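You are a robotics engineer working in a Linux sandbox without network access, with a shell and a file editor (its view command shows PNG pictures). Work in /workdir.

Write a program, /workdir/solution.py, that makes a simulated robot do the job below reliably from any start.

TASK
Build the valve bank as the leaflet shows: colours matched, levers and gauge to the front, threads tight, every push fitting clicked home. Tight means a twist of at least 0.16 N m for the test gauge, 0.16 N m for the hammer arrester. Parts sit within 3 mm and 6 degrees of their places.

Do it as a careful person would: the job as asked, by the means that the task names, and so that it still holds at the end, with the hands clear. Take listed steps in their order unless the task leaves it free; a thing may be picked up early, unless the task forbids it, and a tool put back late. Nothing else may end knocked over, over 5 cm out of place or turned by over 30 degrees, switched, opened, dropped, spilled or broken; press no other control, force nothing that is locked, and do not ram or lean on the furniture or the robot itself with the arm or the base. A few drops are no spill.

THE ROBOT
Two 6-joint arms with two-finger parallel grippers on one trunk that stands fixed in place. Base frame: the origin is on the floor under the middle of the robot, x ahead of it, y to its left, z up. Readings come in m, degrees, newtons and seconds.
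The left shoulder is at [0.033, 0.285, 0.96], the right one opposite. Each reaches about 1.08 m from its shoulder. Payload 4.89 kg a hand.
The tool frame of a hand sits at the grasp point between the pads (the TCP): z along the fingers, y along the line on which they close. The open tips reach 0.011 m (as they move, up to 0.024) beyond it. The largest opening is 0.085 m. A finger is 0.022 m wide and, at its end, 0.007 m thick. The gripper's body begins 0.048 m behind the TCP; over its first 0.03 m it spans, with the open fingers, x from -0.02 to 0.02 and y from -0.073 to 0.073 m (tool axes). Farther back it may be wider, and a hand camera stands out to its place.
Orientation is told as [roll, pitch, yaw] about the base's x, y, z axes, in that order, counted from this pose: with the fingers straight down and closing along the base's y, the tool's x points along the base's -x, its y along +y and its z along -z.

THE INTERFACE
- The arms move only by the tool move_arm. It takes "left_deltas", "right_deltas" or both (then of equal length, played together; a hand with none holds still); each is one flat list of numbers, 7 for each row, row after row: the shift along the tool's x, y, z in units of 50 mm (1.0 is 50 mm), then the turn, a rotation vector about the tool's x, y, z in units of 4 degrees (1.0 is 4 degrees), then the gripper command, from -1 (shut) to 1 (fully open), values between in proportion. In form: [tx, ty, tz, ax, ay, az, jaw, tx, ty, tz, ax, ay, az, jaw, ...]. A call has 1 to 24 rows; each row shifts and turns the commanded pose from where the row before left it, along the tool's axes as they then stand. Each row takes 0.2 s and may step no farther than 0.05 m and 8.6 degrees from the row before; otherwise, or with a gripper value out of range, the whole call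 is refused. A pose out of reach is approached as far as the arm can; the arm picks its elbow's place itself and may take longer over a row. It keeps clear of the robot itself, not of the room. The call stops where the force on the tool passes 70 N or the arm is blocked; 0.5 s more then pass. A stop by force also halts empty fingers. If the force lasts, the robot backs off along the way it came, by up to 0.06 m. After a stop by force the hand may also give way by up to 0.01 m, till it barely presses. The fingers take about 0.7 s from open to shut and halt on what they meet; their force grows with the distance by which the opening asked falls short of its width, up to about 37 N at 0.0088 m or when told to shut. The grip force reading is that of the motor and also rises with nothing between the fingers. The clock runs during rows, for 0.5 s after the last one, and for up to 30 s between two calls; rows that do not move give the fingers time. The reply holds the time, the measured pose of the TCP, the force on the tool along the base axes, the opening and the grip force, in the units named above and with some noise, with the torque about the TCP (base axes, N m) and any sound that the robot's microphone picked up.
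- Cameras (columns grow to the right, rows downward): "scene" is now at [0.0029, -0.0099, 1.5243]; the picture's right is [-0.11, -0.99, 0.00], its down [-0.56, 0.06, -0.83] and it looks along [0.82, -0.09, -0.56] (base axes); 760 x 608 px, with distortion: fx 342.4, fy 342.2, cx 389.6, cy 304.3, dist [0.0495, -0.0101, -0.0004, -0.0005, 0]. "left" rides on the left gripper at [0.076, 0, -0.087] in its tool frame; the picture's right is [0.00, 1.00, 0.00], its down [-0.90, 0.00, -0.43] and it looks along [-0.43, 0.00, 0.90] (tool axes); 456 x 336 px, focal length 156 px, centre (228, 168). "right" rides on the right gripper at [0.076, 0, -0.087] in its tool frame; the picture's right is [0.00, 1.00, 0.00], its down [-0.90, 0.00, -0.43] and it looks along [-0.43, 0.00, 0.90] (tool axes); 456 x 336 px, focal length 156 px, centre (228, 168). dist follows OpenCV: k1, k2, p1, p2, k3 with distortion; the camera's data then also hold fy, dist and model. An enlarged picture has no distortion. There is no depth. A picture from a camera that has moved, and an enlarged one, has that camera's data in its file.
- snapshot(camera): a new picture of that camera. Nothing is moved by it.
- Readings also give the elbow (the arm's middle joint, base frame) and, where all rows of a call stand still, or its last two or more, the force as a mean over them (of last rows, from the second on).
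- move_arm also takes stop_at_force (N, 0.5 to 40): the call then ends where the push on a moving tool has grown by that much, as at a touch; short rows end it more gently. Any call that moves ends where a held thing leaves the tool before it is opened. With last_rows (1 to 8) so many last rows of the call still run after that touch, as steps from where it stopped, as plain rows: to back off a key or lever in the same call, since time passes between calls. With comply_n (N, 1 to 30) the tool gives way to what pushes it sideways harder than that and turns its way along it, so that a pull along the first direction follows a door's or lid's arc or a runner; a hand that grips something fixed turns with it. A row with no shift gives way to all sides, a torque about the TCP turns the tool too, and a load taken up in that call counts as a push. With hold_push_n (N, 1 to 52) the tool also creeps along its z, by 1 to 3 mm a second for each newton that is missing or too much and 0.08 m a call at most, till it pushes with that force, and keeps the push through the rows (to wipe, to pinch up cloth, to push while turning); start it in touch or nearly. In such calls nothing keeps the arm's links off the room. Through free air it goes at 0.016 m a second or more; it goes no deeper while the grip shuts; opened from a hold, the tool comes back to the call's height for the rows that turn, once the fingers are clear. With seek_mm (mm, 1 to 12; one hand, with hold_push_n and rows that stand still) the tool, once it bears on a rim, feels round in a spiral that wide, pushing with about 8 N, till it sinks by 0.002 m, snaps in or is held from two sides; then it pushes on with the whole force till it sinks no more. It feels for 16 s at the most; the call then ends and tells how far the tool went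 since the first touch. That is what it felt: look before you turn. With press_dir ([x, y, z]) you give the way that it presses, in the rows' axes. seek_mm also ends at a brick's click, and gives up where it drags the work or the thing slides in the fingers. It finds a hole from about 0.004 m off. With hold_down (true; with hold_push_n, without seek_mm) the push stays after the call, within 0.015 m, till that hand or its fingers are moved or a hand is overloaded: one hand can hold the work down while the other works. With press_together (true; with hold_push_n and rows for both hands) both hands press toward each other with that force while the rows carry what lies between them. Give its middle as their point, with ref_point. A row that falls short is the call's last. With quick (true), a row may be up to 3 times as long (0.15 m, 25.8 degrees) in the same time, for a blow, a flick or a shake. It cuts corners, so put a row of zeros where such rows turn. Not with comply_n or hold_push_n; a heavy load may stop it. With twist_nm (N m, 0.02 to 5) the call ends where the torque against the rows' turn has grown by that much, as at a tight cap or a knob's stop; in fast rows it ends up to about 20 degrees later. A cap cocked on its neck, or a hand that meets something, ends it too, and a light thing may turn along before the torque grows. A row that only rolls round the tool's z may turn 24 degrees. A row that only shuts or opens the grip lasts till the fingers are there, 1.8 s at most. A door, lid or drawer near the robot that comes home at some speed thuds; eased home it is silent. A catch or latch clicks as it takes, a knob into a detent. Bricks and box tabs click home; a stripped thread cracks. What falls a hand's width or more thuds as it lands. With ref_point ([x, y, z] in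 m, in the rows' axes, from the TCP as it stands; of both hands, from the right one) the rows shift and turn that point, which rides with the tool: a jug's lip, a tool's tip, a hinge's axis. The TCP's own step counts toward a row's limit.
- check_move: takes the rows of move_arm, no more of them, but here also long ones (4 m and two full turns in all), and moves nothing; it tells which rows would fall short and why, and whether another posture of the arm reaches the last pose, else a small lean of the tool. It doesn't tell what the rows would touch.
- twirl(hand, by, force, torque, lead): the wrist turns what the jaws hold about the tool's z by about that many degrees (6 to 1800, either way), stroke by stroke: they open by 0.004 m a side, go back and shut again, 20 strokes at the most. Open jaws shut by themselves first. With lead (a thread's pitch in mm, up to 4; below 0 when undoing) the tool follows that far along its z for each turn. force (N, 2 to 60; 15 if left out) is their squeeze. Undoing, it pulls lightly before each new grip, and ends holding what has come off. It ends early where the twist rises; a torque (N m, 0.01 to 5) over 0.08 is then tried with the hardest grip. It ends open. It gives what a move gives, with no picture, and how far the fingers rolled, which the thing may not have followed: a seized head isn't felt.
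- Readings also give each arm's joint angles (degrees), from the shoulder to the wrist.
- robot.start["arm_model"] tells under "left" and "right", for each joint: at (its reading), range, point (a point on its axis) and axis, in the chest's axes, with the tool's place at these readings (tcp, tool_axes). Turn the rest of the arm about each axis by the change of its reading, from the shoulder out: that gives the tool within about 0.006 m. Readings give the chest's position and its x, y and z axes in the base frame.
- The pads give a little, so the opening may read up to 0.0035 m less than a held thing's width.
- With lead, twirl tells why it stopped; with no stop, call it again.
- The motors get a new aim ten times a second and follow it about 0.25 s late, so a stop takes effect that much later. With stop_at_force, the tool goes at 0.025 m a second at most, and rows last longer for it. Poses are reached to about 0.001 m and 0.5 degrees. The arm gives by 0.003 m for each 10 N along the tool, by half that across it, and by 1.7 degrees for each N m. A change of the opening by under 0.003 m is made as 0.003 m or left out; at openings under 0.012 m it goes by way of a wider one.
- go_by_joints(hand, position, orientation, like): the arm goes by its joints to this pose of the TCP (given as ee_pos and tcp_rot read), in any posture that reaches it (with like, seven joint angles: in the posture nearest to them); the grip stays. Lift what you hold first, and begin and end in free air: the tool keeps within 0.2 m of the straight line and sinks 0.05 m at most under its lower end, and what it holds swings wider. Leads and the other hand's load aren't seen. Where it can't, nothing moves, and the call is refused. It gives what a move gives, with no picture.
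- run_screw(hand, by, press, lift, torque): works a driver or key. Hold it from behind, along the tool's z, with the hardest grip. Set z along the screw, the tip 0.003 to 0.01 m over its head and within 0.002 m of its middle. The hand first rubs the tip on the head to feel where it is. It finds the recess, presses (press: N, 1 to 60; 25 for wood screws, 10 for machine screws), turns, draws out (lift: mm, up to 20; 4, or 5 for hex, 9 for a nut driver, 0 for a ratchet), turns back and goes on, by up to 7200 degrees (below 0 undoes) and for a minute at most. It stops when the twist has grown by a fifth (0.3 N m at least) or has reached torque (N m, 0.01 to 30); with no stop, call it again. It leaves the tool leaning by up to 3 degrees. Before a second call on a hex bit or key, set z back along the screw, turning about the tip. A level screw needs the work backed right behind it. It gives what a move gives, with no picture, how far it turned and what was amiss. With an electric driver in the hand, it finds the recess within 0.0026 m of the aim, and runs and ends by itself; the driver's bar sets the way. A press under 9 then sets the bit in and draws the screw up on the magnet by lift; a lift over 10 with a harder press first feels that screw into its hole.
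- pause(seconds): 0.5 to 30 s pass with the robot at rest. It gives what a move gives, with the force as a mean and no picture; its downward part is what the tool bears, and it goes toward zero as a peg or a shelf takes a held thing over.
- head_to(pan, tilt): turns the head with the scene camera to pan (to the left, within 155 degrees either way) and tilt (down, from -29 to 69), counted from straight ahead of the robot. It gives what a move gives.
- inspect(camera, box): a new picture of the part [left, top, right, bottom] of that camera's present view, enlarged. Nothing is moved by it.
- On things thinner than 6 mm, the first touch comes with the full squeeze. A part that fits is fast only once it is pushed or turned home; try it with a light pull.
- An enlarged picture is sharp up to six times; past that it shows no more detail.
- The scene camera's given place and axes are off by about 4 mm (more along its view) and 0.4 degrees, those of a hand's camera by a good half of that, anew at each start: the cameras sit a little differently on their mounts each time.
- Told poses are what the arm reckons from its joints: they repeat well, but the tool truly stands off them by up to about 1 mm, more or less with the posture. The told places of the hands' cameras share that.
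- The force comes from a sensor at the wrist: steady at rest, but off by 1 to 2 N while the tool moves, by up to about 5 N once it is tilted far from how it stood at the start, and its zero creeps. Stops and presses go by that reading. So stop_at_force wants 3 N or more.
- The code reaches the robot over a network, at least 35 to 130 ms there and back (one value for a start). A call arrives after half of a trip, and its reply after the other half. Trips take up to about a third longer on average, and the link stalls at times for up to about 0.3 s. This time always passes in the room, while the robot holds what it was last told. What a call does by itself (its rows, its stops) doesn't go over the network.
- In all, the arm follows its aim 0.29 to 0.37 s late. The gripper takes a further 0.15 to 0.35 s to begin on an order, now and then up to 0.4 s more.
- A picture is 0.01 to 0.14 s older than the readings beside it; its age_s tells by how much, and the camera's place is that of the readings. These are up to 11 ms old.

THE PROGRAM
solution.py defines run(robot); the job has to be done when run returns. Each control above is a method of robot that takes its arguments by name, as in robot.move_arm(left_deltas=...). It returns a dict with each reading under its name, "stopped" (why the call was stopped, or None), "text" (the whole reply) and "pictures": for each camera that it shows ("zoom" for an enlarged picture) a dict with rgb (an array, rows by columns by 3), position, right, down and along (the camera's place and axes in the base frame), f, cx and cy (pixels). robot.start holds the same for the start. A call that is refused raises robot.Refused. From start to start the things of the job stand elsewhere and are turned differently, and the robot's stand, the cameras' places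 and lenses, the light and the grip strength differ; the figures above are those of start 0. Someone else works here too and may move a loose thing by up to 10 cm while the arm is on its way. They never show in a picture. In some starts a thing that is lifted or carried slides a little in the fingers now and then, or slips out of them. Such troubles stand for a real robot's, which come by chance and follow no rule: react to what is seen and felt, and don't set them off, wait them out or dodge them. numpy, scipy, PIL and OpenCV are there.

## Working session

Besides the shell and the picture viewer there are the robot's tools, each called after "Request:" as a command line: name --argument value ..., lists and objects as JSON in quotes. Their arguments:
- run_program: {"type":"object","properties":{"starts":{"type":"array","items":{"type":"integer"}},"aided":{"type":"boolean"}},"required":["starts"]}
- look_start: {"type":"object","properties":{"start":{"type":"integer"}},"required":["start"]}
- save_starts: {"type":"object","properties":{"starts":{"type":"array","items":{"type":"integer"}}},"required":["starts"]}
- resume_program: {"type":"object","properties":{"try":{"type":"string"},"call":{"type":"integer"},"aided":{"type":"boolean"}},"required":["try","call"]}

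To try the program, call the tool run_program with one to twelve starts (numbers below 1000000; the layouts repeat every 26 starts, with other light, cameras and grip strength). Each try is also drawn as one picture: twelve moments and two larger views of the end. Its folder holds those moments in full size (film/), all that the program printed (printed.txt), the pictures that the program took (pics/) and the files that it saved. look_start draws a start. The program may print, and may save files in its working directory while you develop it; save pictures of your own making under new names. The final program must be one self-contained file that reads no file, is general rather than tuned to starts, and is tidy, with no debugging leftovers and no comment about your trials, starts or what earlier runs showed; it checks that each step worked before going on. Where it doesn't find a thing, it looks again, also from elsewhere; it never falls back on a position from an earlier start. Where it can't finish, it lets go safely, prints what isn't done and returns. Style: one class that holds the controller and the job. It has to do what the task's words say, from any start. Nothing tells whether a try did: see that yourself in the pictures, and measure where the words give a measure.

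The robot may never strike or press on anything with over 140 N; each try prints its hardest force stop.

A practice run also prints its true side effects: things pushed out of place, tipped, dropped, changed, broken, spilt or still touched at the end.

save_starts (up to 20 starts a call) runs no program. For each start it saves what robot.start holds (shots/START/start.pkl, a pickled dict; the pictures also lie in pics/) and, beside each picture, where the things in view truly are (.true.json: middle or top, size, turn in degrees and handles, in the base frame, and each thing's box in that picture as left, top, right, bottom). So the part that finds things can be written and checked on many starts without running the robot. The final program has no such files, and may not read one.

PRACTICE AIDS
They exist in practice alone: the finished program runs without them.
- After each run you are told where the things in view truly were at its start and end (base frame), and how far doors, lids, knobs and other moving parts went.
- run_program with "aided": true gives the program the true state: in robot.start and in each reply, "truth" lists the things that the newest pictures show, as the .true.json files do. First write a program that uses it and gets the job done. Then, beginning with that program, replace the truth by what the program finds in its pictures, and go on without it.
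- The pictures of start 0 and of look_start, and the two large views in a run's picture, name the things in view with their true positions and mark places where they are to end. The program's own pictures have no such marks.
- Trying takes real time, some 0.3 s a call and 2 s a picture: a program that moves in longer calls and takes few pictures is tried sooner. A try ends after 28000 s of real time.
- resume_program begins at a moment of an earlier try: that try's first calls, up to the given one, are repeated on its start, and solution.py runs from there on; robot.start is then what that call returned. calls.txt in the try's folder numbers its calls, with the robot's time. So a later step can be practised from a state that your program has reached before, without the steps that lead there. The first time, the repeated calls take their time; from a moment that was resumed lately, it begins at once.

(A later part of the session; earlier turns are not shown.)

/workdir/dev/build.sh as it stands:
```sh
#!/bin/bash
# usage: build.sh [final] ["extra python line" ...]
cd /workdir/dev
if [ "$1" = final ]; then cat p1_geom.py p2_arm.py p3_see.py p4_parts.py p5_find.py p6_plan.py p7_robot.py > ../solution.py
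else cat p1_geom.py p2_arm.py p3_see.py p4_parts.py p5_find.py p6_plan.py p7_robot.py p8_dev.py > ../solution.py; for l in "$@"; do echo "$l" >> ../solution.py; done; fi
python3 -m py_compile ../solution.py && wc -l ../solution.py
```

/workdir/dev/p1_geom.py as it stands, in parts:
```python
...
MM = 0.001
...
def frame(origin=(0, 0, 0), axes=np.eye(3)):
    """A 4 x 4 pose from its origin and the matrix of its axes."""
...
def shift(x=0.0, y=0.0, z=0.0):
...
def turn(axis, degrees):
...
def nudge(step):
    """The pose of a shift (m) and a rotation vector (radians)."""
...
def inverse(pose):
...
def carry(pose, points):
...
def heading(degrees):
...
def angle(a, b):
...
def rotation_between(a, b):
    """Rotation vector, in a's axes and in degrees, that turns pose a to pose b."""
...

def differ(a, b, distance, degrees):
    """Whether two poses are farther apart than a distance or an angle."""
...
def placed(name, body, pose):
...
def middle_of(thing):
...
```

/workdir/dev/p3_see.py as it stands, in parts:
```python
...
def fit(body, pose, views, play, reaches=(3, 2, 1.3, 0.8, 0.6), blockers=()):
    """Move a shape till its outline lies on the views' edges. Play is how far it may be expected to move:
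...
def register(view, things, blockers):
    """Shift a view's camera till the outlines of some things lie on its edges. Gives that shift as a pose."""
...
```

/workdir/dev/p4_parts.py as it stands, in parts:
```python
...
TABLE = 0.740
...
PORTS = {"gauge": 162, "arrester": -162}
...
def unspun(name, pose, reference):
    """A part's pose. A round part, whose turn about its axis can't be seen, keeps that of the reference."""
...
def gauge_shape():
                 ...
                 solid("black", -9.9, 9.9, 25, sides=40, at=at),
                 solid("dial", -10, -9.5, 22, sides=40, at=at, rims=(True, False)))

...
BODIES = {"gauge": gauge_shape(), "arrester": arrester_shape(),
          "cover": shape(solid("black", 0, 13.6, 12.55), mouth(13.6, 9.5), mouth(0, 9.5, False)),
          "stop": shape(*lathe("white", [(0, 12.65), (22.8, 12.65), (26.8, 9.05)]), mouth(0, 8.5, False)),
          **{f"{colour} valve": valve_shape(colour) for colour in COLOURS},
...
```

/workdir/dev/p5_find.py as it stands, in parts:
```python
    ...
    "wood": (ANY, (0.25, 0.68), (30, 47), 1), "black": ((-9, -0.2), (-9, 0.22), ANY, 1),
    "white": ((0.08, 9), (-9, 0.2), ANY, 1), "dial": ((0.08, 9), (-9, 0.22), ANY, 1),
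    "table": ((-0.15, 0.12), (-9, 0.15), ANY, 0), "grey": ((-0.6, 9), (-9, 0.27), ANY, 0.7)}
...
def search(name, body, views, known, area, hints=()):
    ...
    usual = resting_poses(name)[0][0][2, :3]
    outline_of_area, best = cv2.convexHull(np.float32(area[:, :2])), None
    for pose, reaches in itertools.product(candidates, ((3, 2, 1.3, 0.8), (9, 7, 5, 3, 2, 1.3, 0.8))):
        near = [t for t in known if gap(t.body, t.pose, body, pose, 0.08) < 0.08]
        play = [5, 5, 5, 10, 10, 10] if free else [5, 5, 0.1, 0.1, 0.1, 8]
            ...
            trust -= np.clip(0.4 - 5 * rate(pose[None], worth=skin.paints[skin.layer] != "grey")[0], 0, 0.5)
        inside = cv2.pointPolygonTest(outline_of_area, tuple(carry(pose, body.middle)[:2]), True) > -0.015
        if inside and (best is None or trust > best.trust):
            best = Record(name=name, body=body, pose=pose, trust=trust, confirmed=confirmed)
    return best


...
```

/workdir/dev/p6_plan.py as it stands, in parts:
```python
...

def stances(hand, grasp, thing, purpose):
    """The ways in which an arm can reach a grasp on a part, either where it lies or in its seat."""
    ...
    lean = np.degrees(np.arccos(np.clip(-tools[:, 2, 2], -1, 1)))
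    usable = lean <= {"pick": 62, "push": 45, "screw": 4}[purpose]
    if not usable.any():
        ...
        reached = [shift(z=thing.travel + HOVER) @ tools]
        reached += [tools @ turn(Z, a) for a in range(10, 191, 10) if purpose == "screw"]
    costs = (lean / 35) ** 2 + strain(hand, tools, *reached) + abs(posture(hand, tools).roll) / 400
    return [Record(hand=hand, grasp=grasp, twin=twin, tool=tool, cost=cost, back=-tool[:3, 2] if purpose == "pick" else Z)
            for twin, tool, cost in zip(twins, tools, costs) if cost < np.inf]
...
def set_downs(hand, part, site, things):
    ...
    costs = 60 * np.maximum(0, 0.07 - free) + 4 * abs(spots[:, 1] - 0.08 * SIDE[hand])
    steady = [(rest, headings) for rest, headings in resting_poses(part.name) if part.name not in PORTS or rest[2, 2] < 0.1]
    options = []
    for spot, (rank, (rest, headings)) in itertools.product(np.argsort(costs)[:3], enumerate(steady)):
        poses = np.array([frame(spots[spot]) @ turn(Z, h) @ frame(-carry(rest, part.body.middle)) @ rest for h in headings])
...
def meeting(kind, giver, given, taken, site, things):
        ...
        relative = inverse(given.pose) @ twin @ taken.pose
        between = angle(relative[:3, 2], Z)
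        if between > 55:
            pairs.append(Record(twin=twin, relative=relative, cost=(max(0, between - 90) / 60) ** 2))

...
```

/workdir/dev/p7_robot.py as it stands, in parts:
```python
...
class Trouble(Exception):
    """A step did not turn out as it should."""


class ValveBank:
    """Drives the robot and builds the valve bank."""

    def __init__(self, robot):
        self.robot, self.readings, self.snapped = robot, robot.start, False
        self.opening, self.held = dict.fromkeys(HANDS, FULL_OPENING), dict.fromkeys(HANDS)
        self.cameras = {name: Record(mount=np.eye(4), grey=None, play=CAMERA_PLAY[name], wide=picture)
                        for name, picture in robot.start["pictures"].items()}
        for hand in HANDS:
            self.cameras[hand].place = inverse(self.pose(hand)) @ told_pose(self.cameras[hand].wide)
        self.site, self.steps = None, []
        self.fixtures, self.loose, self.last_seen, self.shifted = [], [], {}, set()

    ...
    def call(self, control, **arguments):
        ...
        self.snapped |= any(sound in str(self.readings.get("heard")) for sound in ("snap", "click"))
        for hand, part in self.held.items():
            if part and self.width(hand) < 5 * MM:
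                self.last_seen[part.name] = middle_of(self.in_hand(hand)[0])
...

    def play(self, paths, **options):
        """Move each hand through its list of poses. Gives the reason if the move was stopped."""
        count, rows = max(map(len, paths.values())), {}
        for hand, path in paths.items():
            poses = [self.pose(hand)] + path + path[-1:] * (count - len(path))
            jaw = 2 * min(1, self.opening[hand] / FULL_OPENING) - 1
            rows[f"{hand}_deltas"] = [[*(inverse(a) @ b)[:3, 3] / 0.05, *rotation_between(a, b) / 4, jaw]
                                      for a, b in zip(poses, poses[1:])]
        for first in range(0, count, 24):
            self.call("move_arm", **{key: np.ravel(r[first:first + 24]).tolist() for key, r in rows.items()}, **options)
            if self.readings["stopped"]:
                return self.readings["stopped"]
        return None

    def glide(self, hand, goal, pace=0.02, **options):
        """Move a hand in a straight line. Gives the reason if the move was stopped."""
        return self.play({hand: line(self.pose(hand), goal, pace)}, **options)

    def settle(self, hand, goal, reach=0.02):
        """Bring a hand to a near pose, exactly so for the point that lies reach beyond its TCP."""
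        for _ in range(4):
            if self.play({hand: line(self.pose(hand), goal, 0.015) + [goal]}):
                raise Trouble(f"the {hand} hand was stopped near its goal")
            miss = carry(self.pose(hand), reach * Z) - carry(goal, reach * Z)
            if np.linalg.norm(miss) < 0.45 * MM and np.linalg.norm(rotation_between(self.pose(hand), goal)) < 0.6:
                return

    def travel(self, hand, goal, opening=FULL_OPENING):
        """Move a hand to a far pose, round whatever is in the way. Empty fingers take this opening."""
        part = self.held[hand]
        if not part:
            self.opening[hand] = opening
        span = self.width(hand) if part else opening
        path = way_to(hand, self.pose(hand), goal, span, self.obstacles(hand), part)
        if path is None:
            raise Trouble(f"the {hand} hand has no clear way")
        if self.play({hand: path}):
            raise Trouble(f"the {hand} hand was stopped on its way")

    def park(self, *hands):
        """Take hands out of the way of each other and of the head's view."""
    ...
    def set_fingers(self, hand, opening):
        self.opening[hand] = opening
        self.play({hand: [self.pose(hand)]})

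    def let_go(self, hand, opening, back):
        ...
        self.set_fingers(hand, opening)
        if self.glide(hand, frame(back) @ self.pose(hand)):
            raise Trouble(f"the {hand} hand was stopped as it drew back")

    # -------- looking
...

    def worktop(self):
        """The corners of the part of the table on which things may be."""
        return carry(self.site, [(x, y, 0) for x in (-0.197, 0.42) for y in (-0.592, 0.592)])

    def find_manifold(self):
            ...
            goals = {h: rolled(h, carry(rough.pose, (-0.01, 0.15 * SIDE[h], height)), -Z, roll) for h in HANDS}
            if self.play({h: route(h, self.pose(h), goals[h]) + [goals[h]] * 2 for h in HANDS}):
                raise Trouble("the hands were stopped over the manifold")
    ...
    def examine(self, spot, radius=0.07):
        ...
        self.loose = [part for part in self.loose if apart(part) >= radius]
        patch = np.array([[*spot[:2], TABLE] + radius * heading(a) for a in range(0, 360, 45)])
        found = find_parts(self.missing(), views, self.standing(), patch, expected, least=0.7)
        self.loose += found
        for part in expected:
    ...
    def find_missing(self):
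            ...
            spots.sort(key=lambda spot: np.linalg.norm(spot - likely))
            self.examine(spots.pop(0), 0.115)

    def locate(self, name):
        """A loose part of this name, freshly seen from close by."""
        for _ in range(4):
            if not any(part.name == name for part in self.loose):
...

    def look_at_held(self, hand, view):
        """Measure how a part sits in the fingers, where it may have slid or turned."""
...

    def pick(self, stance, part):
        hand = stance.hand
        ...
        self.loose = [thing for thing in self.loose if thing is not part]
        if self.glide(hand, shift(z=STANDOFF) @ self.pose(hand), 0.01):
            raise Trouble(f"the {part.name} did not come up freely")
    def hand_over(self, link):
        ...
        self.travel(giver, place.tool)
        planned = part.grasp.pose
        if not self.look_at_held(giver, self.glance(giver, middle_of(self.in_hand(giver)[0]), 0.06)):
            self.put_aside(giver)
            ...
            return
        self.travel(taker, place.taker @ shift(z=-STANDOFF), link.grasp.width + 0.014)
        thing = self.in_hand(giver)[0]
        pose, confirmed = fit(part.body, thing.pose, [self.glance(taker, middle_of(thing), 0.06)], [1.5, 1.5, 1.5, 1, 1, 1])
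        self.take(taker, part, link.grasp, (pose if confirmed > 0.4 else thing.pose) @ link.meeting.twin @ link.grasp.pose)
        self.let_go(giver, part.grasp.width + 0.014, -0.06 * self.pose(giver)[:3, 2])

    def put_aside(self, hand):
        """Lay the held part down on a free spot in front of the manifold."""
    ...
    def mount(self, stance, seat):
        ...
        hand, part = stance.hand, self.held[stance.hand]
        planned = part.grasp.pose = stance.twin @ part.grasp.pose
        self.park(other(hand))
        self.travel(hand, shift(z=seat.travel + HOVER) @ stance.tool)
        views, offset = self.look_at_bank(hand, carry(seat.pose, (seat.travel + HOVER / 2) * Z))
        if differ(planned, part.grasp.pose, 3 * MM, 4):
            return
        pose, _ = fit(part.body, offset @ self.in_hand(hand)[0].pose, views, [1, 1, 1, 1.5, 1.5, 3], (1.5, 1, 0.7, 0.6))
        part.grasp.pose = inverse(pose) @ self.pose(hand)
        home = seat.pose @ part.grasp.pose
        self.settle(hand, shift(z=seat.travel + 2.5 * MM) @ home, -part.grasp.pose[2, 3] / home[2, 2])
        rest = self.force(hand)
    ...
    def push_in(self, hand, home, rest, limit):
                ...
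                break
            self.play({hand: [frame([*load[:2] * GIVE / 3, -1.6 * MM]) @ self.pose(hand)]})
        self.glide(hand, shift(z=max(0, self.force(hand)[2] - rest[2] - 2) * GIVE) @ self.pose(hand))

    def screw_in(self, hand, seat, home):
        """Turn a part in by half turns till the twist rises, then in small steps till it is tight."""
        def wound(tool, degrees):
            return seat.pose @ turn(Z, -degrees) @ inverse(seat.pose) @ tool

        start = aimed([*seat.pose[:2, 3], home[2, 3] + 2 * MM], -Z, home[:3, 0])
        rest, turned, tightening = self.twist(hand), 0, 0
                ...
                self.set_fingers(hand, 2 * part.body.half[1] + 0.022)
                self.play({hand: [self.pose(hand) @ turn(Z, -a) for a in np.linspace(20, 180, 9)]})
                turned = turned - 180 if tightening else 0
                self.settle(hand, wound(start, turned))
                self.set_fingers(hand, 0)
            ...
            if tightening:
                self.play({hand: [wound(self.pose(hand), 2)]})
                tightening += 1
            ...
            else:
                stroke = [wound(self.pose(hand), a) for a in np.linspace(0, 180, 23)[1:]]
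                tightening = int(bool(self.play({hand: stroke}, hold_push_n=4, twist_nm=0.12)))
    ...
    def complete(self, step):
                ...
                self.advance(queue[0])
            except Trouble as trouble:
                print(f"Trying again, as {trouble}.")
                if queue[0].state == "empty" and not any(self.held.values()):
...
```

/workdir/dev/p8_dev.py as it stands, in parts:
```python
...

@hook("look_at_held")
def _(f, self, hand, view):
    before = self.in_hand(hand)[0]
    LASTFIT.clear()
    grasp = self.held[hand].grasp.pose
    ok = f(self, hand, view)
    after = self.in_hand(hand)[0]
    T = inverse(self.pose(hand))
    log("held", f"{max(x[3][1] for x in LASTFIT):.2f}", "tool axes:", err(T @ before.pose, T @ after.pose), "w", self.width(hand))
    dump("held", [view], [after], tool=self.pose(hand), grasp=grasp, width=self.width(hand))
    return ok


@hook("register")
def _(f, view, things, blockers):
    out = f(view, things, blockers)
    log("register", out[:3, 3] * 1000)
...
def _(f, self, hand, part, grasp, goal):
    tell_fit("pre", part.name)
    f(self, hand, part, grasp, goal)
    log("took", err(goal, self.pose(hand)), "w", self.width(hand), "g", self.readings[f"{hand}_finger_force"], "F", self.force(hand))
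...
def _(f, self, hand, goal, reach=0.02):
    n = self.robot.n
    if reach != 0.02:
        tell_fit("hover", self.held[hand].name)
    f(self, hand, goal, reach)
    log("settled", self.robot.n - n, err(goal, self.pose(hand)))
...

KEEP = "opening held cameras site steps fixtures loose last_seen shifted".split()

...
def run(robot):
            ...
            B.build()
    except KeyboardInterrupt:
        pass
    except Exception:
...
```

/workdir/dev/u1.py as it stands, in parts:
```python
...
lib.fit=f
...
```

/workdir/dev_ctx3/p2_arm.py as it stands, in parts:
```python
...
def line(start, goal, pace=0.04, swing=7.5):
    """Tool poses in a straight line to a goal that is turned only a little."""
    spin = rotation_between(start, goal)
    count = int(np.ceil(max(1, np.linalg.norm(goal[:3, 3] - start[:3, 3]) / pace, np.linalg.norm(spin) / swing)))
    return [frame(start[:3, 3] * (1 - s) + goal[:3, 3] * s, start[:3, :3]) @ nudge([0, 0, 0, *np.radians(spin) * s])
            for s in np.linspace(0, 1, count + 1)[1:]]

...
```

```bash
cd /workdir/dev && cp -r /workdir/dev /workdir/dev_ctx4 && python3 - <<'EOF'
import re
def sub(path, old, new, count=1):
    s=open(path).read()
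    assert s.count(old)>=1, (path, old)
    assert count!=1 or s.count(old)==1, (path, old, s.count(old))
    open(path,'w').write(s.replace(old,new))

sub('p1_geom.py','''def differ(a, b, distance, degrees):''','''def blend(a, b, share):
    """The pose that lies a share of the way from pose a to pose b."""
    spin = np.radians(rotation_between(a, b)) * share
    return frame(a[:3, 3] * (1 - share) + b[:3, 3] * share, a[:3, :3]) @ nudge([0, 0, 0, *spin])


def differ(a, b, distance, degrees):''')
sub('p2_arm.py','''    spin = rotation_between(start, goal)
    count = int(np.ceil(max(1, np.linalg.norm(goal[:3, 3] - start[:3, 3]) / pace, np.linalg.norm(spin) / swing)))
    return [frame(start[:3, 3] * (1 - s) + goal[:3, 3] * s, start[:3, :3]) @ nudge([0, 0, 0, *np.radians(spin) * s])
            for s in np.linspace(0, 1, count + 1)[1:]]''','''    way, spin = np.linalg.norm(goal[:3, 3] - start[:3, 3]), np.linalg.norm(rotation_between(start, goal))
    count = int(np.ceil(max(1, way / pace, spin / swing)))
    return [blend(start, goal, share) for share in np.linspace(0, 1, count + 1)[1:]]''')

# search with a second round
sub('p5_find.py','''    outline_of_area, best = cv2.convexHull(np.float32(area[:, :2])), None
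    for pose, reaches in itertools.product(candidates, ((3, 2, 1.3, 0.8), (9, 7, 5, 3, 2, 1.3, 0.8))):
        near =''','''    border = cv2.convexHull(np.float32(area[:, :2]))

    def judged(pose, reaches=(3, 2, 1.3, 0.8)):
        near =''')
sub('p5_find.py','''        inside = cv2.pointPolygonTest(outline_of_area, tuple(carry(pose, body.middle)[:2]), True) > -0.015
        if inside and (best is None or trust > best.trust):
            best = Record(name=name, body=body, pose=pose, trust=trust, confirmed=confirmed)
    return best
''','''        if cv2.pointPolygonTest(border, tuple(carry(pose, body.middle)[:2]), True) < -0.012:
            trust = 0
        return Record(name=name, body=body, pose=pose, trust=trust, confirmed=confirmed)

    results = [judged(pose) for pose in candidates] + [judged(pose, (9, 7, 5, 3, 2, 1.3, 0.8)) for pose in candidates]
    best = max(results, key=lambda result: result.trust, default=None)
    if best and name in BODIES:
        centre = shift(z=body.middle[2])
        flips = [centre @ flip @ inverse(centre) for flip in (np.eye(4), turn(X, 180), turn(Y, 180), turn(Z, 180))]
        best = max([best] + [judged(best.pose @ flip) for flip in flips], key=lambda result: result.trust)
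    return best
''')
sub('p5_find.py','''"dial": ((0.08, 9), (-9, 0.22), ANY, 1)''','''"dial": ((0.08, 9), (-9, 0.22), ANY, 1.5)''')

# planner
sub('p6_plan.py','''"screw": 4}[purpose]''','''"screw": 20}[purpose]''')
sub('p6_plan.py','''        reached += [tools @ turn(Z, a) for a in range(10, 191, 10) if purpose == "screw"]
    costs = (lean / 35) ** 2 + strain(hand, tools, *reached) + abs(posture(hand, tools).roll) / 400
''','''        reached += [wound(thing, tools, degrees) for degrees in range(10, 191, 10) if purpose == "screw"]
    costs = lean / 2 if purpose == "screw" else (lean / 35) ** 2
    costs = costs + strain(hand, tools, *reached) + abs(posture(hand, tools).roll) / 400
''')
sub('p6_plan.py','''def stances(hand, grasp, thing, purpose):''','''def wound(seat, tool, degrees):
    """A tool pose turned clockwise about a seat's axis."""
    return seat.pose @ turn(Z, -degrees) @ inverse(seat.pose) @ tool


def stances(hand, grasp, thing, purpose):''')
sub('p6_plan.py','''    steady = [(rest, headings) for rest, headings in resting_poses(part.name) if part.name not in PORTS or rest[2, 2] < 0.1]
    options = []
    for spot, (rank, (rest, headings)) in itertools.product(np.argsort(costs)[:3], enumerate(steady)):''','''    rests, options = resting_poses(part.name), []
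    if part.name in PORTS:  # these can't stand on their stems; if need be they are let go nearly flat
        rests = [(turn(Y, tilt) @ turn(Z, roll), range(0, 360, 15)) for tilt in (90, 58) for roll in range(0, 360, 180)]
    for spot, (rank, (rest, headings)) in itertools.product(np.argsort(costs)[:3], enumerate(rests)):''')
sub('p6_plan.py','''        between = angle(relative[:3, 2], Z)
        if between > 55:
            pairs.append(Record(twin=twin, relative=relative, cost=(max(0, between - 90) / 60) ** 2))''','''        apart = angle(relative[:3, 2], Z)
        if apart > 55:
            pairs.append(Record(twin=twin, relative=relative, cost=(max(0, apart - 90) / 60) ** 2))''')

f='p7_robot.py'
sub(f,'''    """A step did not turn out as it should."""
''','''    """A step did not turn out as it should."""


class Defeat(Exception):
    """The job can't be finished."""
''')
sub(f,'''        self.opening, self.held = dict.fromkeys(HANDS, FULL_OPENING), dict.fromkeys(HANDS)
''','''        self.opening, self.held = dict.fromkeys(HANDS, FULL_OPENING), dict.fromkeys(HANDS)
        self.aim, self.rests = {hand: self.pose(hand) for hand in HANDS}, dict.fromkeys(HANDS, 1)
''')
sub(f,'''        self.site, self.steps = None, []
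''','''        self.site, self.steps, self.vain_searches = None, [], 0
''')
s=open(f).read()
a=s.index('        for hand, part in self.held.items():\n            if part and self.width'); b=s.index('    def park(self')
s=s[:a]+'''
    def play(self, paths, **options):
        """Move each hand through its list of poses. Gives the reason if the move was stopped."""
        count, stopped = max(map(len, paths.values())), None
        for first in range(0, count, 24):
            rows, ends = {}, {}
            for hand, path in paths.items():
                poses = [self.aim[hand]] + (path + path[-1:] * (count - len(path)))[first:first + 24]
                jaw, ends[hand] = 2 * min(1, self.opening[hand] / FULL_OPENING) - 1, poses[-1]
                rows[f"{hand}_deltas"] = np.ravel([[*(inverse(a) @ b)[:3, 3] / 0.05, *rotation_between(a, b) / 4, jaw]
                                                   for a, b in zip(poses, poses[1:])]).tolist()
            self.call("move_arm", **rows, **options)
            self.aim.update(ends)
            stopped = self.readings["stopped"]
            for hand in paths if stopped or "hold_push_n" in options else ():
                self.aim[hand], self.rests[hand] = self.pose(hand), 0
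            self.mind_grips()
            if stopped:
                break
        return stopped

    def mind_grips(self):
        for hand, part in self.held.items():
            if part and self.width(hand) < 5 * MM:
                self.last_seen[part.name] = middle_of(self.in_hand(hand)[0])
                self.held[hand] = None
                raise Trouble(f"the {part.name} slipped out of the fingers")

    def reckon(self, hand):
        """A hand in free air comes to rest round about its aim, so each rest tells more of where that aim is."""
        self.rests[hand] = 1 if differ(self.aim[hand], self.pose(hand), 2.5 * MM, 1.5) else self.rests[hand] + 1
        self.aim[hand] = blend(self.aim[hand], self.pose(hand), max(0.3, 1 / self.rests[hand]))

    def glide(self, hand, goal, pace=0.02, **options):
        """Move a hand in a straight line. Gives the reason if the move was stopped."""
        return self.play({hand: line(self.aim[hand], goal, pace)}, **options)

    def settle(self, hand, goal, reach=0.02):
        """Bring a hand to a near pose, exactly so for the point that lies reach beyond its TCP."""
        for _ in range(3):
            if self.play({hand: line(self.aim[hand], goal, 0.015) + [goal]}):
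                raise Trouble(f"the {hand} hand was stopped near its goal")
            self.reckon(hand)
            if not differ(self.pose(hand) @ shift(z=reach), goal @ shift(z=reach), 0.9 * MM, 0.9):
                return

    def travel(self, hand, goal, opening=FULL_OPENING):
        """Move a hand to a far pose, round whatever is in the way. Empty fingers take this opening."""
        part = self.held[hand]
        if not part:
            self.opening[hand] = opening
        span = self.width(hand) if part else opening
        path = way_to(hand, self.aim[hand], goal, span, self.obstacles(hand), part)
        if path is None:
            raise Trouble(f"the {hand} hand has no clear way")
        if self.play({hand: path}):
            raise Trouble(f"the {hand} hand was stopped on its way")
        self.reckon(hand)

'''+s[b:]
open(f,'w').write(s)
sub(f,'''        self.play({hand: [self.pose(hand)]})
''','''        self.play({hand: [self.aim[hand]]})
''')
sub(f,'''        if self.glide(hand, frame(back) @ self.pose(hand)):
            raise Trouble(f"the {hand} hand was stopped as it drew back")
''','''        if self.glide(hand, frame(back) @ self.aim[hand]):
            raise Trouble(f"the {hand} hand was stopped as it drew back")
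        self.reckon(hand)
''')
sub(f,'''route(h, self.pose(h), goals[h])''','''route(h, self.aim[h], goals[h])''')
sub(f,'''    def worktop(self):
        """The corners of the part of the table on which things may be."""
        return carry(self.site, [(x, y, 0) for x in (-0.197, 0.42) for y in (-0.592, 0.592)])
''','''    def worktop(self, spot=None, radius=9):
        """The corners of the patch of the table round a spot on which things may be."""
        middle = np.zeros(3) if spot is None else carry(inverse(self.site), spot)
        corners = [middle + radius * heading(a) for a in range(0, 360, 45)]
        return carry(self.site, np.clip(corners, (-0.19, -0.59, 0), (0.42, 0.59, 0)))
''')
sub(f,'''        patch = np.array([[*spot[:2], TABLE] + radius * heading(a) for a in range(0, 360, 45)])
        found = find_parts(self.missing(), views, self.standing(), patch, expected, least=0.7)
''','''        found = find_parts(self.missing(), views, self.standing(), self.worktop(spot, radius), expected, least=0.75)
''')
sub(f,'''            self.examine(spots.pop(0), 0.115)
''','''            self.examine(spots.pop(0), 0.115)
        self.vain_searches += bool(self.missing())
        if self.vain_searches > 2:
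            raise Defeat(f"the {self.missing()[0]} can't be found")
''')
s=open(f).read()
a=s.index('    def look_at_held(self'); b=s.index('    def pick(self')
s=s[:a]+'''    def look_at_held(self, hand, views, offset=np.eye(4)):
        """Measure how a part sits in the fingers. Tells whether it has stayed about where it was in them."""
        part, tool = self.held[hand], offset @ self.pose(hand)
        before, pads, fits = part.grasp.pose, tip_reach(self.width(hand)) - 0.01, []
        for x, z, pitch in itertools.product((0, -4, 4, -8, 8), (0, -4, 4, 8), (0, -10, 10)):
            guess = tool @ shift(x * MM, 0, pads + z * MM) @ turn(Y, pitch) @ shift(z=-pads) @ inverse(before)
            pose, confirmed = fit(part.body, guess, views, [2, 2, 2, 3, 3, 3], (3, 2, 1.3, 0.8))
            fits.append((confirmed - 0.05 * any((x, z, pitch)), pose))
        pose, confirmed = fit(part.body, max(fits, key=lambda f: f[0])[1], views, [1, 1, 1, 1.5, 1.5, 1.5], (1, 0.8, 0.7))
        if confirmed < 0.3:
            self.put_aside(hand)
            raise Trouble(f"the {part.name} could not be made out in the hand")
        part.grasp.pose = inverse(unspun(part.name, pose, tool @ inverse(before))) @ tool
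        return not differ(before, part.grasp.pose, 3 * MM, 4)

    def look_at_bank(self, hand, spot, but=None):
        """Views of a spot on the bank by a hand and by the head, made to agree on where the bank is.
        Also gives the shift from where the hand is told to be to where it stands against the bank."""
        views = [self.glance(hand, spot, 0.075), self.glance("scene", spot, 0.1)]
        bank = self.fixtures[:1] + [seat for seat in self.built() if seat is not but]
        shifts = [register(view, bank, self.in_hand(hand) + [but] * bool(but)) for view in views]
        return views, shifts[0]

    # -------- taking, passing on and laying down

    def take(self, hand, part, grasp, goal):
        """Go in from the standoff and shut the fingers on a part."""
        self.settle(hand, goal @ shift(z=-STANDOFF + 0.01))
        self.glide(hand, goal, stop_at_force=5)
        if (inverse(goal) @ self.pose(hand))[2, 3] < -2 * MM:
            self.glide(hand, goal @ shift(z=-STANDOFF))
            raise Trouble(f"the fingers met something at the {part.name}")
        opening = self.opening[hand]
        self.set_fingers(hand, 0)
        if abs(self.width(hand) - grasp.width) > 4 * MM:
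            self.let_go(hand, opening, -STANDOFF * goal[:3, 2])
            raise Trouble(f"the fingers did not shut properly on the {part.name}")
        self.held[hand] = Record(name=part.name, body=part.body, grasp=Record(pose=grasp.pose, width=grasp.width, cost=0))

'''+s[b:]
a=s.index('        planned = part.grasp.pose\n'); b=s.index('    def put_aside(self')
s=s[:a]+'''        self.travel(taker, place.taker @ shift(z=-STANDOFF), link.grasp.width + 0.014)
        if self.look_at_held(giver, [self.glance(hand, middle_of(self.in_hand(giver)[0]), 0.06) for hand in HANDS]):
            self.take(taker, part, link.grasp, self.in_hand(giver)[0].pose @ link.meeting.twin @ link.grasp.pose)
            self.let_go(giver, part.grasp.width + 0.014, -0.06 * self.pose(giver)[:3, 2])

'''+s[b:]
open(f,'w').write(s)
sub(f,'''shift(z=STANDOFF) @ self.pose(hand), 0.01)''','''shift(z=STANDOFF) @ self.aim[hand], 0.01)''')
sub(f,'''        planned = part.grasp.pose = stance.twin @ part.grasp.pose
''','''        part.grasp.pose = stance.twin @ part.grasp.pose
''')
sub(f,'''        if differ(planned, part.grasp.pose, 3 * MM, 4):
            return
        pose, _ = fit(part.body, offset @ self.in_hand(hand)[0].pose, views, [1, 1, 1, 1.5, 1.5, 3], (1.5, 1, 0.7, 0.6))
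        part.grasp.pose = inverse(pose) @ self.pose(hand)
        home = seat.pose @ part.grasp.pose
''','''        if not self.look_at_held(hand, views, offset):
            return
        home = inverse(offset) @ seat.pose @ part.grasp.pose
''')
sub(f,'''-1.6 * MM]) @ self.pose(hand)]})''','''-1.6 * MM]) @ self.aim[hand]]})''')
sub(f,'''* GIVE) @ self.pose(hand))''','''* GIVE) @ self.aim[hand])''')
sub(f,'''        def wound(tool, degrees):
            return seat.pose @ turn(Z, -degrees) @ inverse(seat.pose) @ tool

''','')
sub(f,'''[self.pose(hand) @ turn(Z, -a) for a''','''[self.aim[hand] @ turn(Z, -a) for a''')
sub(f,'wound(start, turned)','wound(seat, start, turned)')
sub(f,'wound(self.pose(hand), 2)','wound(seat, self.aim[hand], 2)')
sub(f,'wound(self.pose(hand), a)','wound(seat, self.aim[hand], a)')
sub(f,'''        except Trouble as trouble:
            print(f"Giving up''','''        except (Trouble, Defeat) as trouble:
            print(f"Giving up''')

f='p8_dev.py'
s=open(f).read()
a=s.index('@hook("look_at_held")'); b=s.index('@hook("register")')
s=s[:a]+'''@hook("look_at_held")
def _(f, self, hand, views, offset=np.eye(4)):
    name, grasp, tool = self.held[hand].name, self.held[hand].grasp.pose, offset @ self.pose(hand)
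    LASTFIT.clear()
    try:
        return f(self, hand, views, offset)
    finally:
        if self.held[hand]:
            after = placed(name, BODIES[name], tool @ inverse(self.held[hand].grasp.pose))
            log("held", f"{LASTFIT[0][3][1]:.2f} {max(x[3][1] for x in LASTFIT[:-1]):.2f} {LASTFIT[-1][3][1]:.2f}", "tool axes:", err(inverse(grasp), inverse(self.held[hand].grasp.pose)), "w", self.width(hand))
        else:
            after = placed(name, BODIES[name], tool @ inverse(grasp))
        dump("held", views, [after], tool=tool, grasp=grasp, width=self.width(hand))


'''+s[b:]
s=s.replace('''    tell_fit("pre", part.name)
''','''    if not any(self.held.values()):
        tell_fit("pre", part.name)
''').replace('''    if reach != 0.02:
        tell_fit("hover", self.held[hand].name)
''','').replace('KEEP = "opening','KEEP = "aim rests vain_searches opening').replace('''    except KeyboardInterrupt:
''','''    except (Trouble, Defeat) as t:
        print("GAVE UP", t)
    except KeyboardInterrupt:
''')
open(f,'w').write(s)
EOF
./build.sh 'ONLY="valve"'; python3 u1.py 2>&1 | tail -12
```

```text
1984 ../solution.py
start [ 0.8403 -0.2978  0.7616] x [-0.07 -1.    0.01] -> [ 0.8409 -0.2982  0.762 ] [-0.1  -0.98 -0.15] 0.32 [0.63]
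start [ 0.8396 -0.2977  0.7629] x [-0.13 -0.99  0.01] -> [ 0.8408 -0.2986  0.7619] [-0.12 -0.98 -0.14] 0.31 [0.62]
start [ 0.8417 -0.2963  0.7623] x [-0.1   0.83  0.56] -> [ 0.8411 -0.2971  0.7616] [0.   0.85 0.53] 0.28 [0.72]
start [ 0.841  -0.2948  0.7675] x [-0.42 -0.49  0.76] -> [ 0.8411 -0.3001  0.7581] [-0.26 -0.32  0.91] 0.38 [0.73]
start [ 0.8409 -0.2992  0.763 ] x [ 0.08 -0.82 -0.57] -> [ 0.8405 -0.2995  0.7599] [ 0.01 -0.45 -0.89] 0.46 [0.58]
start [ 0.8423 -0.2949  0.7678] x [-0.34 -0.78  0.53] -> [ 0.8426 -0.2946  0.7632] [-0.22 -0.8   0.55] 0.21 [0.58]
start [ 0.8405 -0.2995  0.7583] x [0.03 0.36 0.93] -> [ 0.8404 -0.2995  0.7591] [0.02 0.41 0.91] 0.86 [0.71]
start [ 0.8405 -0.2995  0.7583] x [0.03 0.36 0.93] -> [ 0.8407 -0.3002  0.7594] [-0.    0.37  0.93] 0.08 [0.12]
start [ 0.8405 -0.2995  0.7584] x [-0.03 -0.36 -0.93] -> [ 0.8407 -0.3001  0.7592] [ 0.   -0.38 -0.92] 0.09 [-0.03]
start [ 0.8405 -0.2995  0.7584] x [-0.03 -0.36 -0.93] -> [ 0.8404 -0.2995  0.7591] [-0.02 -0.4  -0.91] 0.64 [0.61]
1.2618026905199369
[(array([4.7237, 4.6962, 4.6584], dtype=float32), array([4.198 , 4.1623, 4.1055], dtype=float32)), (array([4.7237, 4.6962, 4.6584], dtype=float32), array([4.111 , 4.065 , 3.9953], dtype=float32))]
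```

```bash
cd /workdir/dev && sed -i 's/solid("dial", -10, -9.5, 22/solid("dial", -10.2, -9.5, 22/' p4_parts.py && python3 u1.py 2>&1 | tail -6 | cut -c1-150; ./build.sh 'ONLY="tube"'
```

```text
start [ 0.8404 -0.2996  0.759 ] x [0.02 0.41 0.91] -> [ 0.8404 -0.2996  0.759 ] [0.02 0.41 0.91] 0.86 [0.8]
start [ 0.8404 -0.2996  0.759 ] x [0.02 0.41 0.91] -> [ 0.8406 -0.3005  0.7608] [0.01 0.46 0.89] 0.09 [0.19]
start [ 0.8404 -0.2994  0.7593] x [-0.02 -0.41 -0.91] -> [ 0.8408 -0.3002  0.7605] [ 0.01 -0.43 -0.9 ] 0.09 [-0.21]
start [ 0.8404 -0.2994  0.7593] x [-0.02 -0.41 -0.91] -> [ 0.8404 -0.2994  0.7592] [-0.02 -0.41 -0.91] 0.64 [0.26]
1.3085303158640815
[(array([4.7237, 4.6962, 4.6584], dtype=float32), array([4.198 , 4.1623, 4.1055], dtype=float32)), (array([4.7237, 4.6962, 4.6584], dtype=float32), ar
1984 ../solution.py
```

Request:
run_program --starts '[0,1,3]'

```text
start 0: the program ran to its end; ended at 691 s after 346 calls; force stops 0; side effects: none; picture: runs/023_start0/film.png
truly, at the start (base frame, m): collet cover middle [0.951, -0.226, 0.747], turned 158.0 degrees; collet cover middle [0.825, -0.53, 0.747], turned -129.0 degrees; collet cover middle [0.72, -0.158, 0.747], turned -2.0 degrees; collet cover middle [0.962, -0.3, 0.747], turned 127.0 degrees; red handled valve middle [0.799, 0.338, 0.766], turned 131.0 degrees; red line tube middle [0.758, 0.422, 0.791], turned -92.0 degrees; end stop middle [0.755, -0.288, 0.753], turned -24.0 degrees; blue handled valve middle [0.68, 0.324, 0.782], turned -92.0 degrees; blue line tube middle [0.898, 0.418, 0.791], turned -92.0 degrees; end stop middle [0.657, -0.342, 0.753], turned -104.0 degrees; green handled valve middle [0.89, 0.318, 0.782], turned -92.0 degrees; green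 line tube middle [0.688, 0.424, 0.791], turned -92.0 degrees; end stop middle [0.703, -0.077, 0.753], turned 7.0 degrees; yellow handled valve middle [0.75, 0.322, 0.782], turned -92.0 degrees; yellow line tube middle [0.828, 0.42, 0.791], turned -92.0 degrees; end stop middle [0.751, -0.219, 0.753], turned -35.0 degrees
truly, at the end (base frame, m): collet cover middle [0.951, -0.226, 0.747], turned 158.0 degrees; collet cover middle [0.825, -0.53, 0.747], turned -129.0 degrees; collet cover middle [0.72, -0.158, 0.747], turned -2.0 degrees; collet cover middle [0.962, -0.3, 0.747], turned 127.0 degrees; red handled valve middle [0.679, 0.081, 0.752], turned -90.0 degrees; red line tube middle [0.758, 0.422, 0.791], turned -92.0 degrees; end stop middle [0.755, -0.288, 0.753], turned -24.0 degrees; blue handled valve middle [0.815, 0.02, 0.822], turned -89.0 degrees; blue line tube middle [0.898, 0.418, 0.791], turned -92.0 degrees; end stop middle [0.657, -0.342, 0.753], turned -104.0 degrees; green handled valve middle [0.815, -0.04, 0.822], turned -90.0 degrees; green line tube middle [0.688, 0.424, 0.791], turned -92.0 degrees; end stop middle [0.703, -0.077, 0.753], turned 7.0 degrees; yellow handled valve middle [0.815, -0.1, 0.822], turned -90.0 degrees; yellow line tube middle [0.828, 0.42, 0.791], turned -92.0 degrees; end stop middle [0.751, -0.219, 0.753], turned -35.0 degrees

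Trying again, as the right hand has no clear way.
Trying again, as the right hand has no clear way.
Trying again, as the right hand has no clear way.
Trying again, as the right hand has no clear way.
Trying again, as the right hand has no clear way.
Trying again, as the right hand has no clear way.
Trying again, as the right hand has no clear way.
Trying again, as the right hand has no clear way.
Trying again, as the right hand has no clear way.
Trying again, as the right hand has no clear way.
Trying again, as the right hand has no clear way.
Trying again, as the right hand has no clear way.
Trying again, as the right hand has no clear way.
Trying again, as the right hand has no clear way.
Trying again, as the right hand has no clear way.
Trying again, as the right hand has no clear way.
Trying again, as the right hand has no clear way.
Trying again, as the right hand has no clear way.
Trying again, as the right hand has no clear way.
Trying again, as the right hand has no clear way.
Trying again, as the right hand has no clear way.
Trying again, as the right hand has no clear way.
Trying again, as the right hand has no clear way.
Trying again, as the right hand has no clear way.
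Trying again, as the right hand has no clear way.
Trying again, as the right hand has no clear way.
Trying again, as the right hand has no clear way.
Trying again, as the right hand has no clear way.
Trying again, as the right hand has no clear way.
Trying again, as the right hand has no clear way.
Trying again, as the right hand has no clear way.
Trying again, as the right hand has no clear way.
Trying again, as the right hand has no clear way.
Trying again, as the right hand has no clear way.
Trying again, as the right hand has no clear way.
Trying again, as the right hand has no clear way.
Trying again, as the right hand has no clear way.
Trying again, as the right hand has no clear way.
Trying again, as the right hand has no clear way.
Trying again, as the right hand has no clear way.
Trying again, as the right hand has no clear way.
Trying again, as the right hand has no clear way.
Trying again, as the right hand has no clear way.
Trying again, as the right hand has no clear way.
Trying again, as the right hand has no clear way.
Trying again, as the right hand has no clear way.
Giving up, as the red valve could not be fitted.
Not done: red valve, red tube, blue tube, green tube, yellow tube, cover, cover, cover, cover, stop, stop, stop, stop.
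calls 346 clock 690.6 real 951

start 1: the program ran to its end; ended at 688 s after 371 calls; force stops 0; side effects: none; picture: runs/023_start1/film.png
truly, at the start (base frame, m): collet cover middle [0.701, -0.078, 0.747], turned -138.0 degrees; collet cover middle [0.682, -0.417, 0.747], turned -148.0 degrees; collet cover middle [0.682, -0.364, 0.747], turned 66.0 degrees; collet cover middle [0.783, -0.519, 0.747], turned 31.0 degrees; red handled valve middle [0.838, 0.302, 0.782], turned -87.0 degrees; red line tube middle [0.768, 0.398, 0.791], turned -87.0 degrees; end stop middle [0.789, -0.296, 0.753], turned 30.0 degrees; blue handled valve middle [0.633, 0.308, 0.752], turned 79.0 degrees; blue line tube middle [0.907, 0.406, 0.791], turned -87.0 degrees; end stop middle [0.734, -0.287, 0.753], turned -139.0 degrees; green handled valve middle [0.901, 0.335, 0.766], turned 100.0 degrees; green line tube middle [0.698, 0.393, 0.791], turned -87.0 degrees; end stop middle [0.775, -0.38, 0.753], turned -7.0 degrees; yellow handled valve middle [0.768, 0.297, 0.782], turned -87.0 degrees; yellow line tube middle [0.837, 0.402, 0.791], turned -87.0 degrees; end stop middle [0.721, -0.171, 0.753], turned -117.0 degrees
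truly, at the end (base frame, m): collet cover middle [0.701, -0.078, 0.747], turned -138.0 degrees; collet cover middle [0.682, -0.364, 0.747], turned 66.0 degrees; red handled valve middle [0.815, 0.08, 0.822], turned -91.0 degrees; red line tube middle [0.769, 0.398, 0.791], turned -87.0 degrees; end stop middle [0.789, -0.296, 0.753], turned 30.0 degrees; blue handled valve middle [0.815, 0.02, 0.822], turned -91.0 degrees; blue line tube middle [0.908, 0.406, 0.791], turned -87.0 degrees; end stop middle [0.734, -0.287, 0.753], turned -139.0 degrees; green handled valve middle [0.815, -0.04, 0.822], turned -89.0 degrees; green line tube middle [0.699, 0.394, 0.791], turned -87.0 degrees; end stop middle [0.775, -0.38, 0.753], turned -7.0 degrees; yellow handled valve middle [0.815, -0.1, 0.822], turned -90.0 degrees; yellow line tube middle [0.838, 0.402, 0.791], turned -87.0 degrees; end stop middle [0.721, -0.171, 0.753], turned -117.0 degrees; test gauge middle [0.82, 0.152, 0.822], turned -90.0 degrees; hammer arrester middle [0.82, -0.172, 0.834], turned -2.0 degrees
Trying again, as the fingers did not shut properly on the blue valve.
Trying again, as the fingers did not shut properly on the blue valve.
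calls 371 clock 688.1 real 825

start 3: the program ran to its end; ended at 75 s after 32 calls; force stops 0; side effects: mf gauge is still touched; picture: runs/023_start3/film.png
truly, at the start (base frame, m): collet cover middle [0.88, -0.601, 0.747], turned -18.0 degrees; collet cover middle [0.923, -0.146, 0.747], turned 125.0 degrees; collet cover middle [0.66, -0.531, 0.747], turned -174.0 degrees; collet cover middle [0.65, -0.271, 0.747], turned -120.0 degrees; red handled valve middle [0.936, 0.178, 0.782], turned -91.0 degrees; red line tube middle [0.873, 0.279, 0.791], turned -91.0 degrees; end stop middle [1.003, -0.407, 0.753], turned 158.0 degrees; blue handled valve middle [0.743, 0.159, 0.759], turned -148.0 degrees; blue line tube middle [1.012, 0.276, 0.791], turned -91.0 degrees; end stop middle [0.705, -0.599, 0.753], turned 20.0 degrees; green handled valve middle [0.986, 0.155, 0.766], turned -159.0 degrees; green line tube middle [0.803, 0.28, 0.791], turned -91.0 degrees; end stop middle [0.941, -0.589, 0.753], turned -110.0 degrees; yellow handled valve middle [0.866, 0.179, 0.782], turned -91.0 degrees; yellow line tube middle [0.943, 0.277, 0.791], turned -91.0 degrees; end stop middle [0.863, -0.382, 0.753], turned 91.0 degrees
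truly, at the end (base frame, m): collet cover middle [0.88, -0.601, 0.747], turned -18.0 degrees; collet cover middle [0.65, -0.271, 0.747], turned -120.0 degrees; red handled valve middle [0.936, 0.178, 0.782], turned -91.0 degrees; red line tube middle [0.873, 0.279, 0.791], turned -91.0 degrees; end stop middle [1.003, -0.407, 0.753], turned 158.0 degrees; blue handled valve middle [0.743, 0.159, 0.759], turned -148.0 degrees; blue line tube middle [1.012, 0.276, 0.791], turned -91.0 degrees; green handled valve middle [0.986, 0.155, 0.766], turned -159.0 degrees; green line tube middle [0.803, 0.28, 0.791], turned -91.0 degrees; end stop middle [0.941, -0.589, 0.753], turned -110.0 degrees; yellow handled valve middle [0.866, 0.179, 0.782], turned -91.0 degrees; yellow line tube middle [0.943, 0.277, 0.791], turned -91.0 degrees; end stop middle [0.863, -0.382, 0.753], turned 91.0 degrees; test gauge middle [0.723, 0.004, 0.871], turned 155.0 degrees; hammer arrester middle [0.875, -0.269, 0.753], turned -138.0 degrees; fittings board middle [0.907, 0.228, 0.754], turned -91.0 degrees
Trying again, as the left hand has no clear way.
Trying again, as the left hand has no clear way.
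Trying again, as the left hand has no clear way.
Trying again, as the left hand has no clear way.
Trying again, as the left hand has no clear way.
Trying again, as the left hand has no clear way.
Trying again, as the left hand has no clear way.
Trying again, as the left hand has no clear way.
Trying again, as the left hand has no clear way.
Trying again, as the left hand has no clear way.
Trying again, as the left hand has no clear way.
Trying again, as the left hand has no clear way.
Trying again, as the left hand has no clear way.
Trying again, as the left hand has no clear way.
Trying again, as the left hand has no clear way.
Trying again, as the left hand has no clear way.
Trying again, as the left hand has no clear way.
Trying again, as the left hand has no clear way.
Trying again, as the left hand has no clear way.
Trying again, as the left hand has no clear way.
Trying again, as the left hand has no clear way.
Trying again, as the left hand has no clear way.
Trying again, as the left hand has no clear way.
Trying again, as the left hand has no clear way.
Trying again, as the left hand has no clear way.
Trying again, as the left hand has no clear way.
Trying again, as the left hand has no clear way.
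Trying again, as the left hand has no clear way.
Giving up, as the gauge could not be fitted.
The left hand could not withdraw, as the left hand has no clear way.
The right hand could not withdraw, as the left hand has no clear way.
Not done: gauge, arrester, red valve, blue valve, green valve, yellow valve, red tube, blue tube, green tube, yellow tube, cover, cover, cover, cover, stop, stop, stop, stop.
calls 32 clock 74.6 real 108
```

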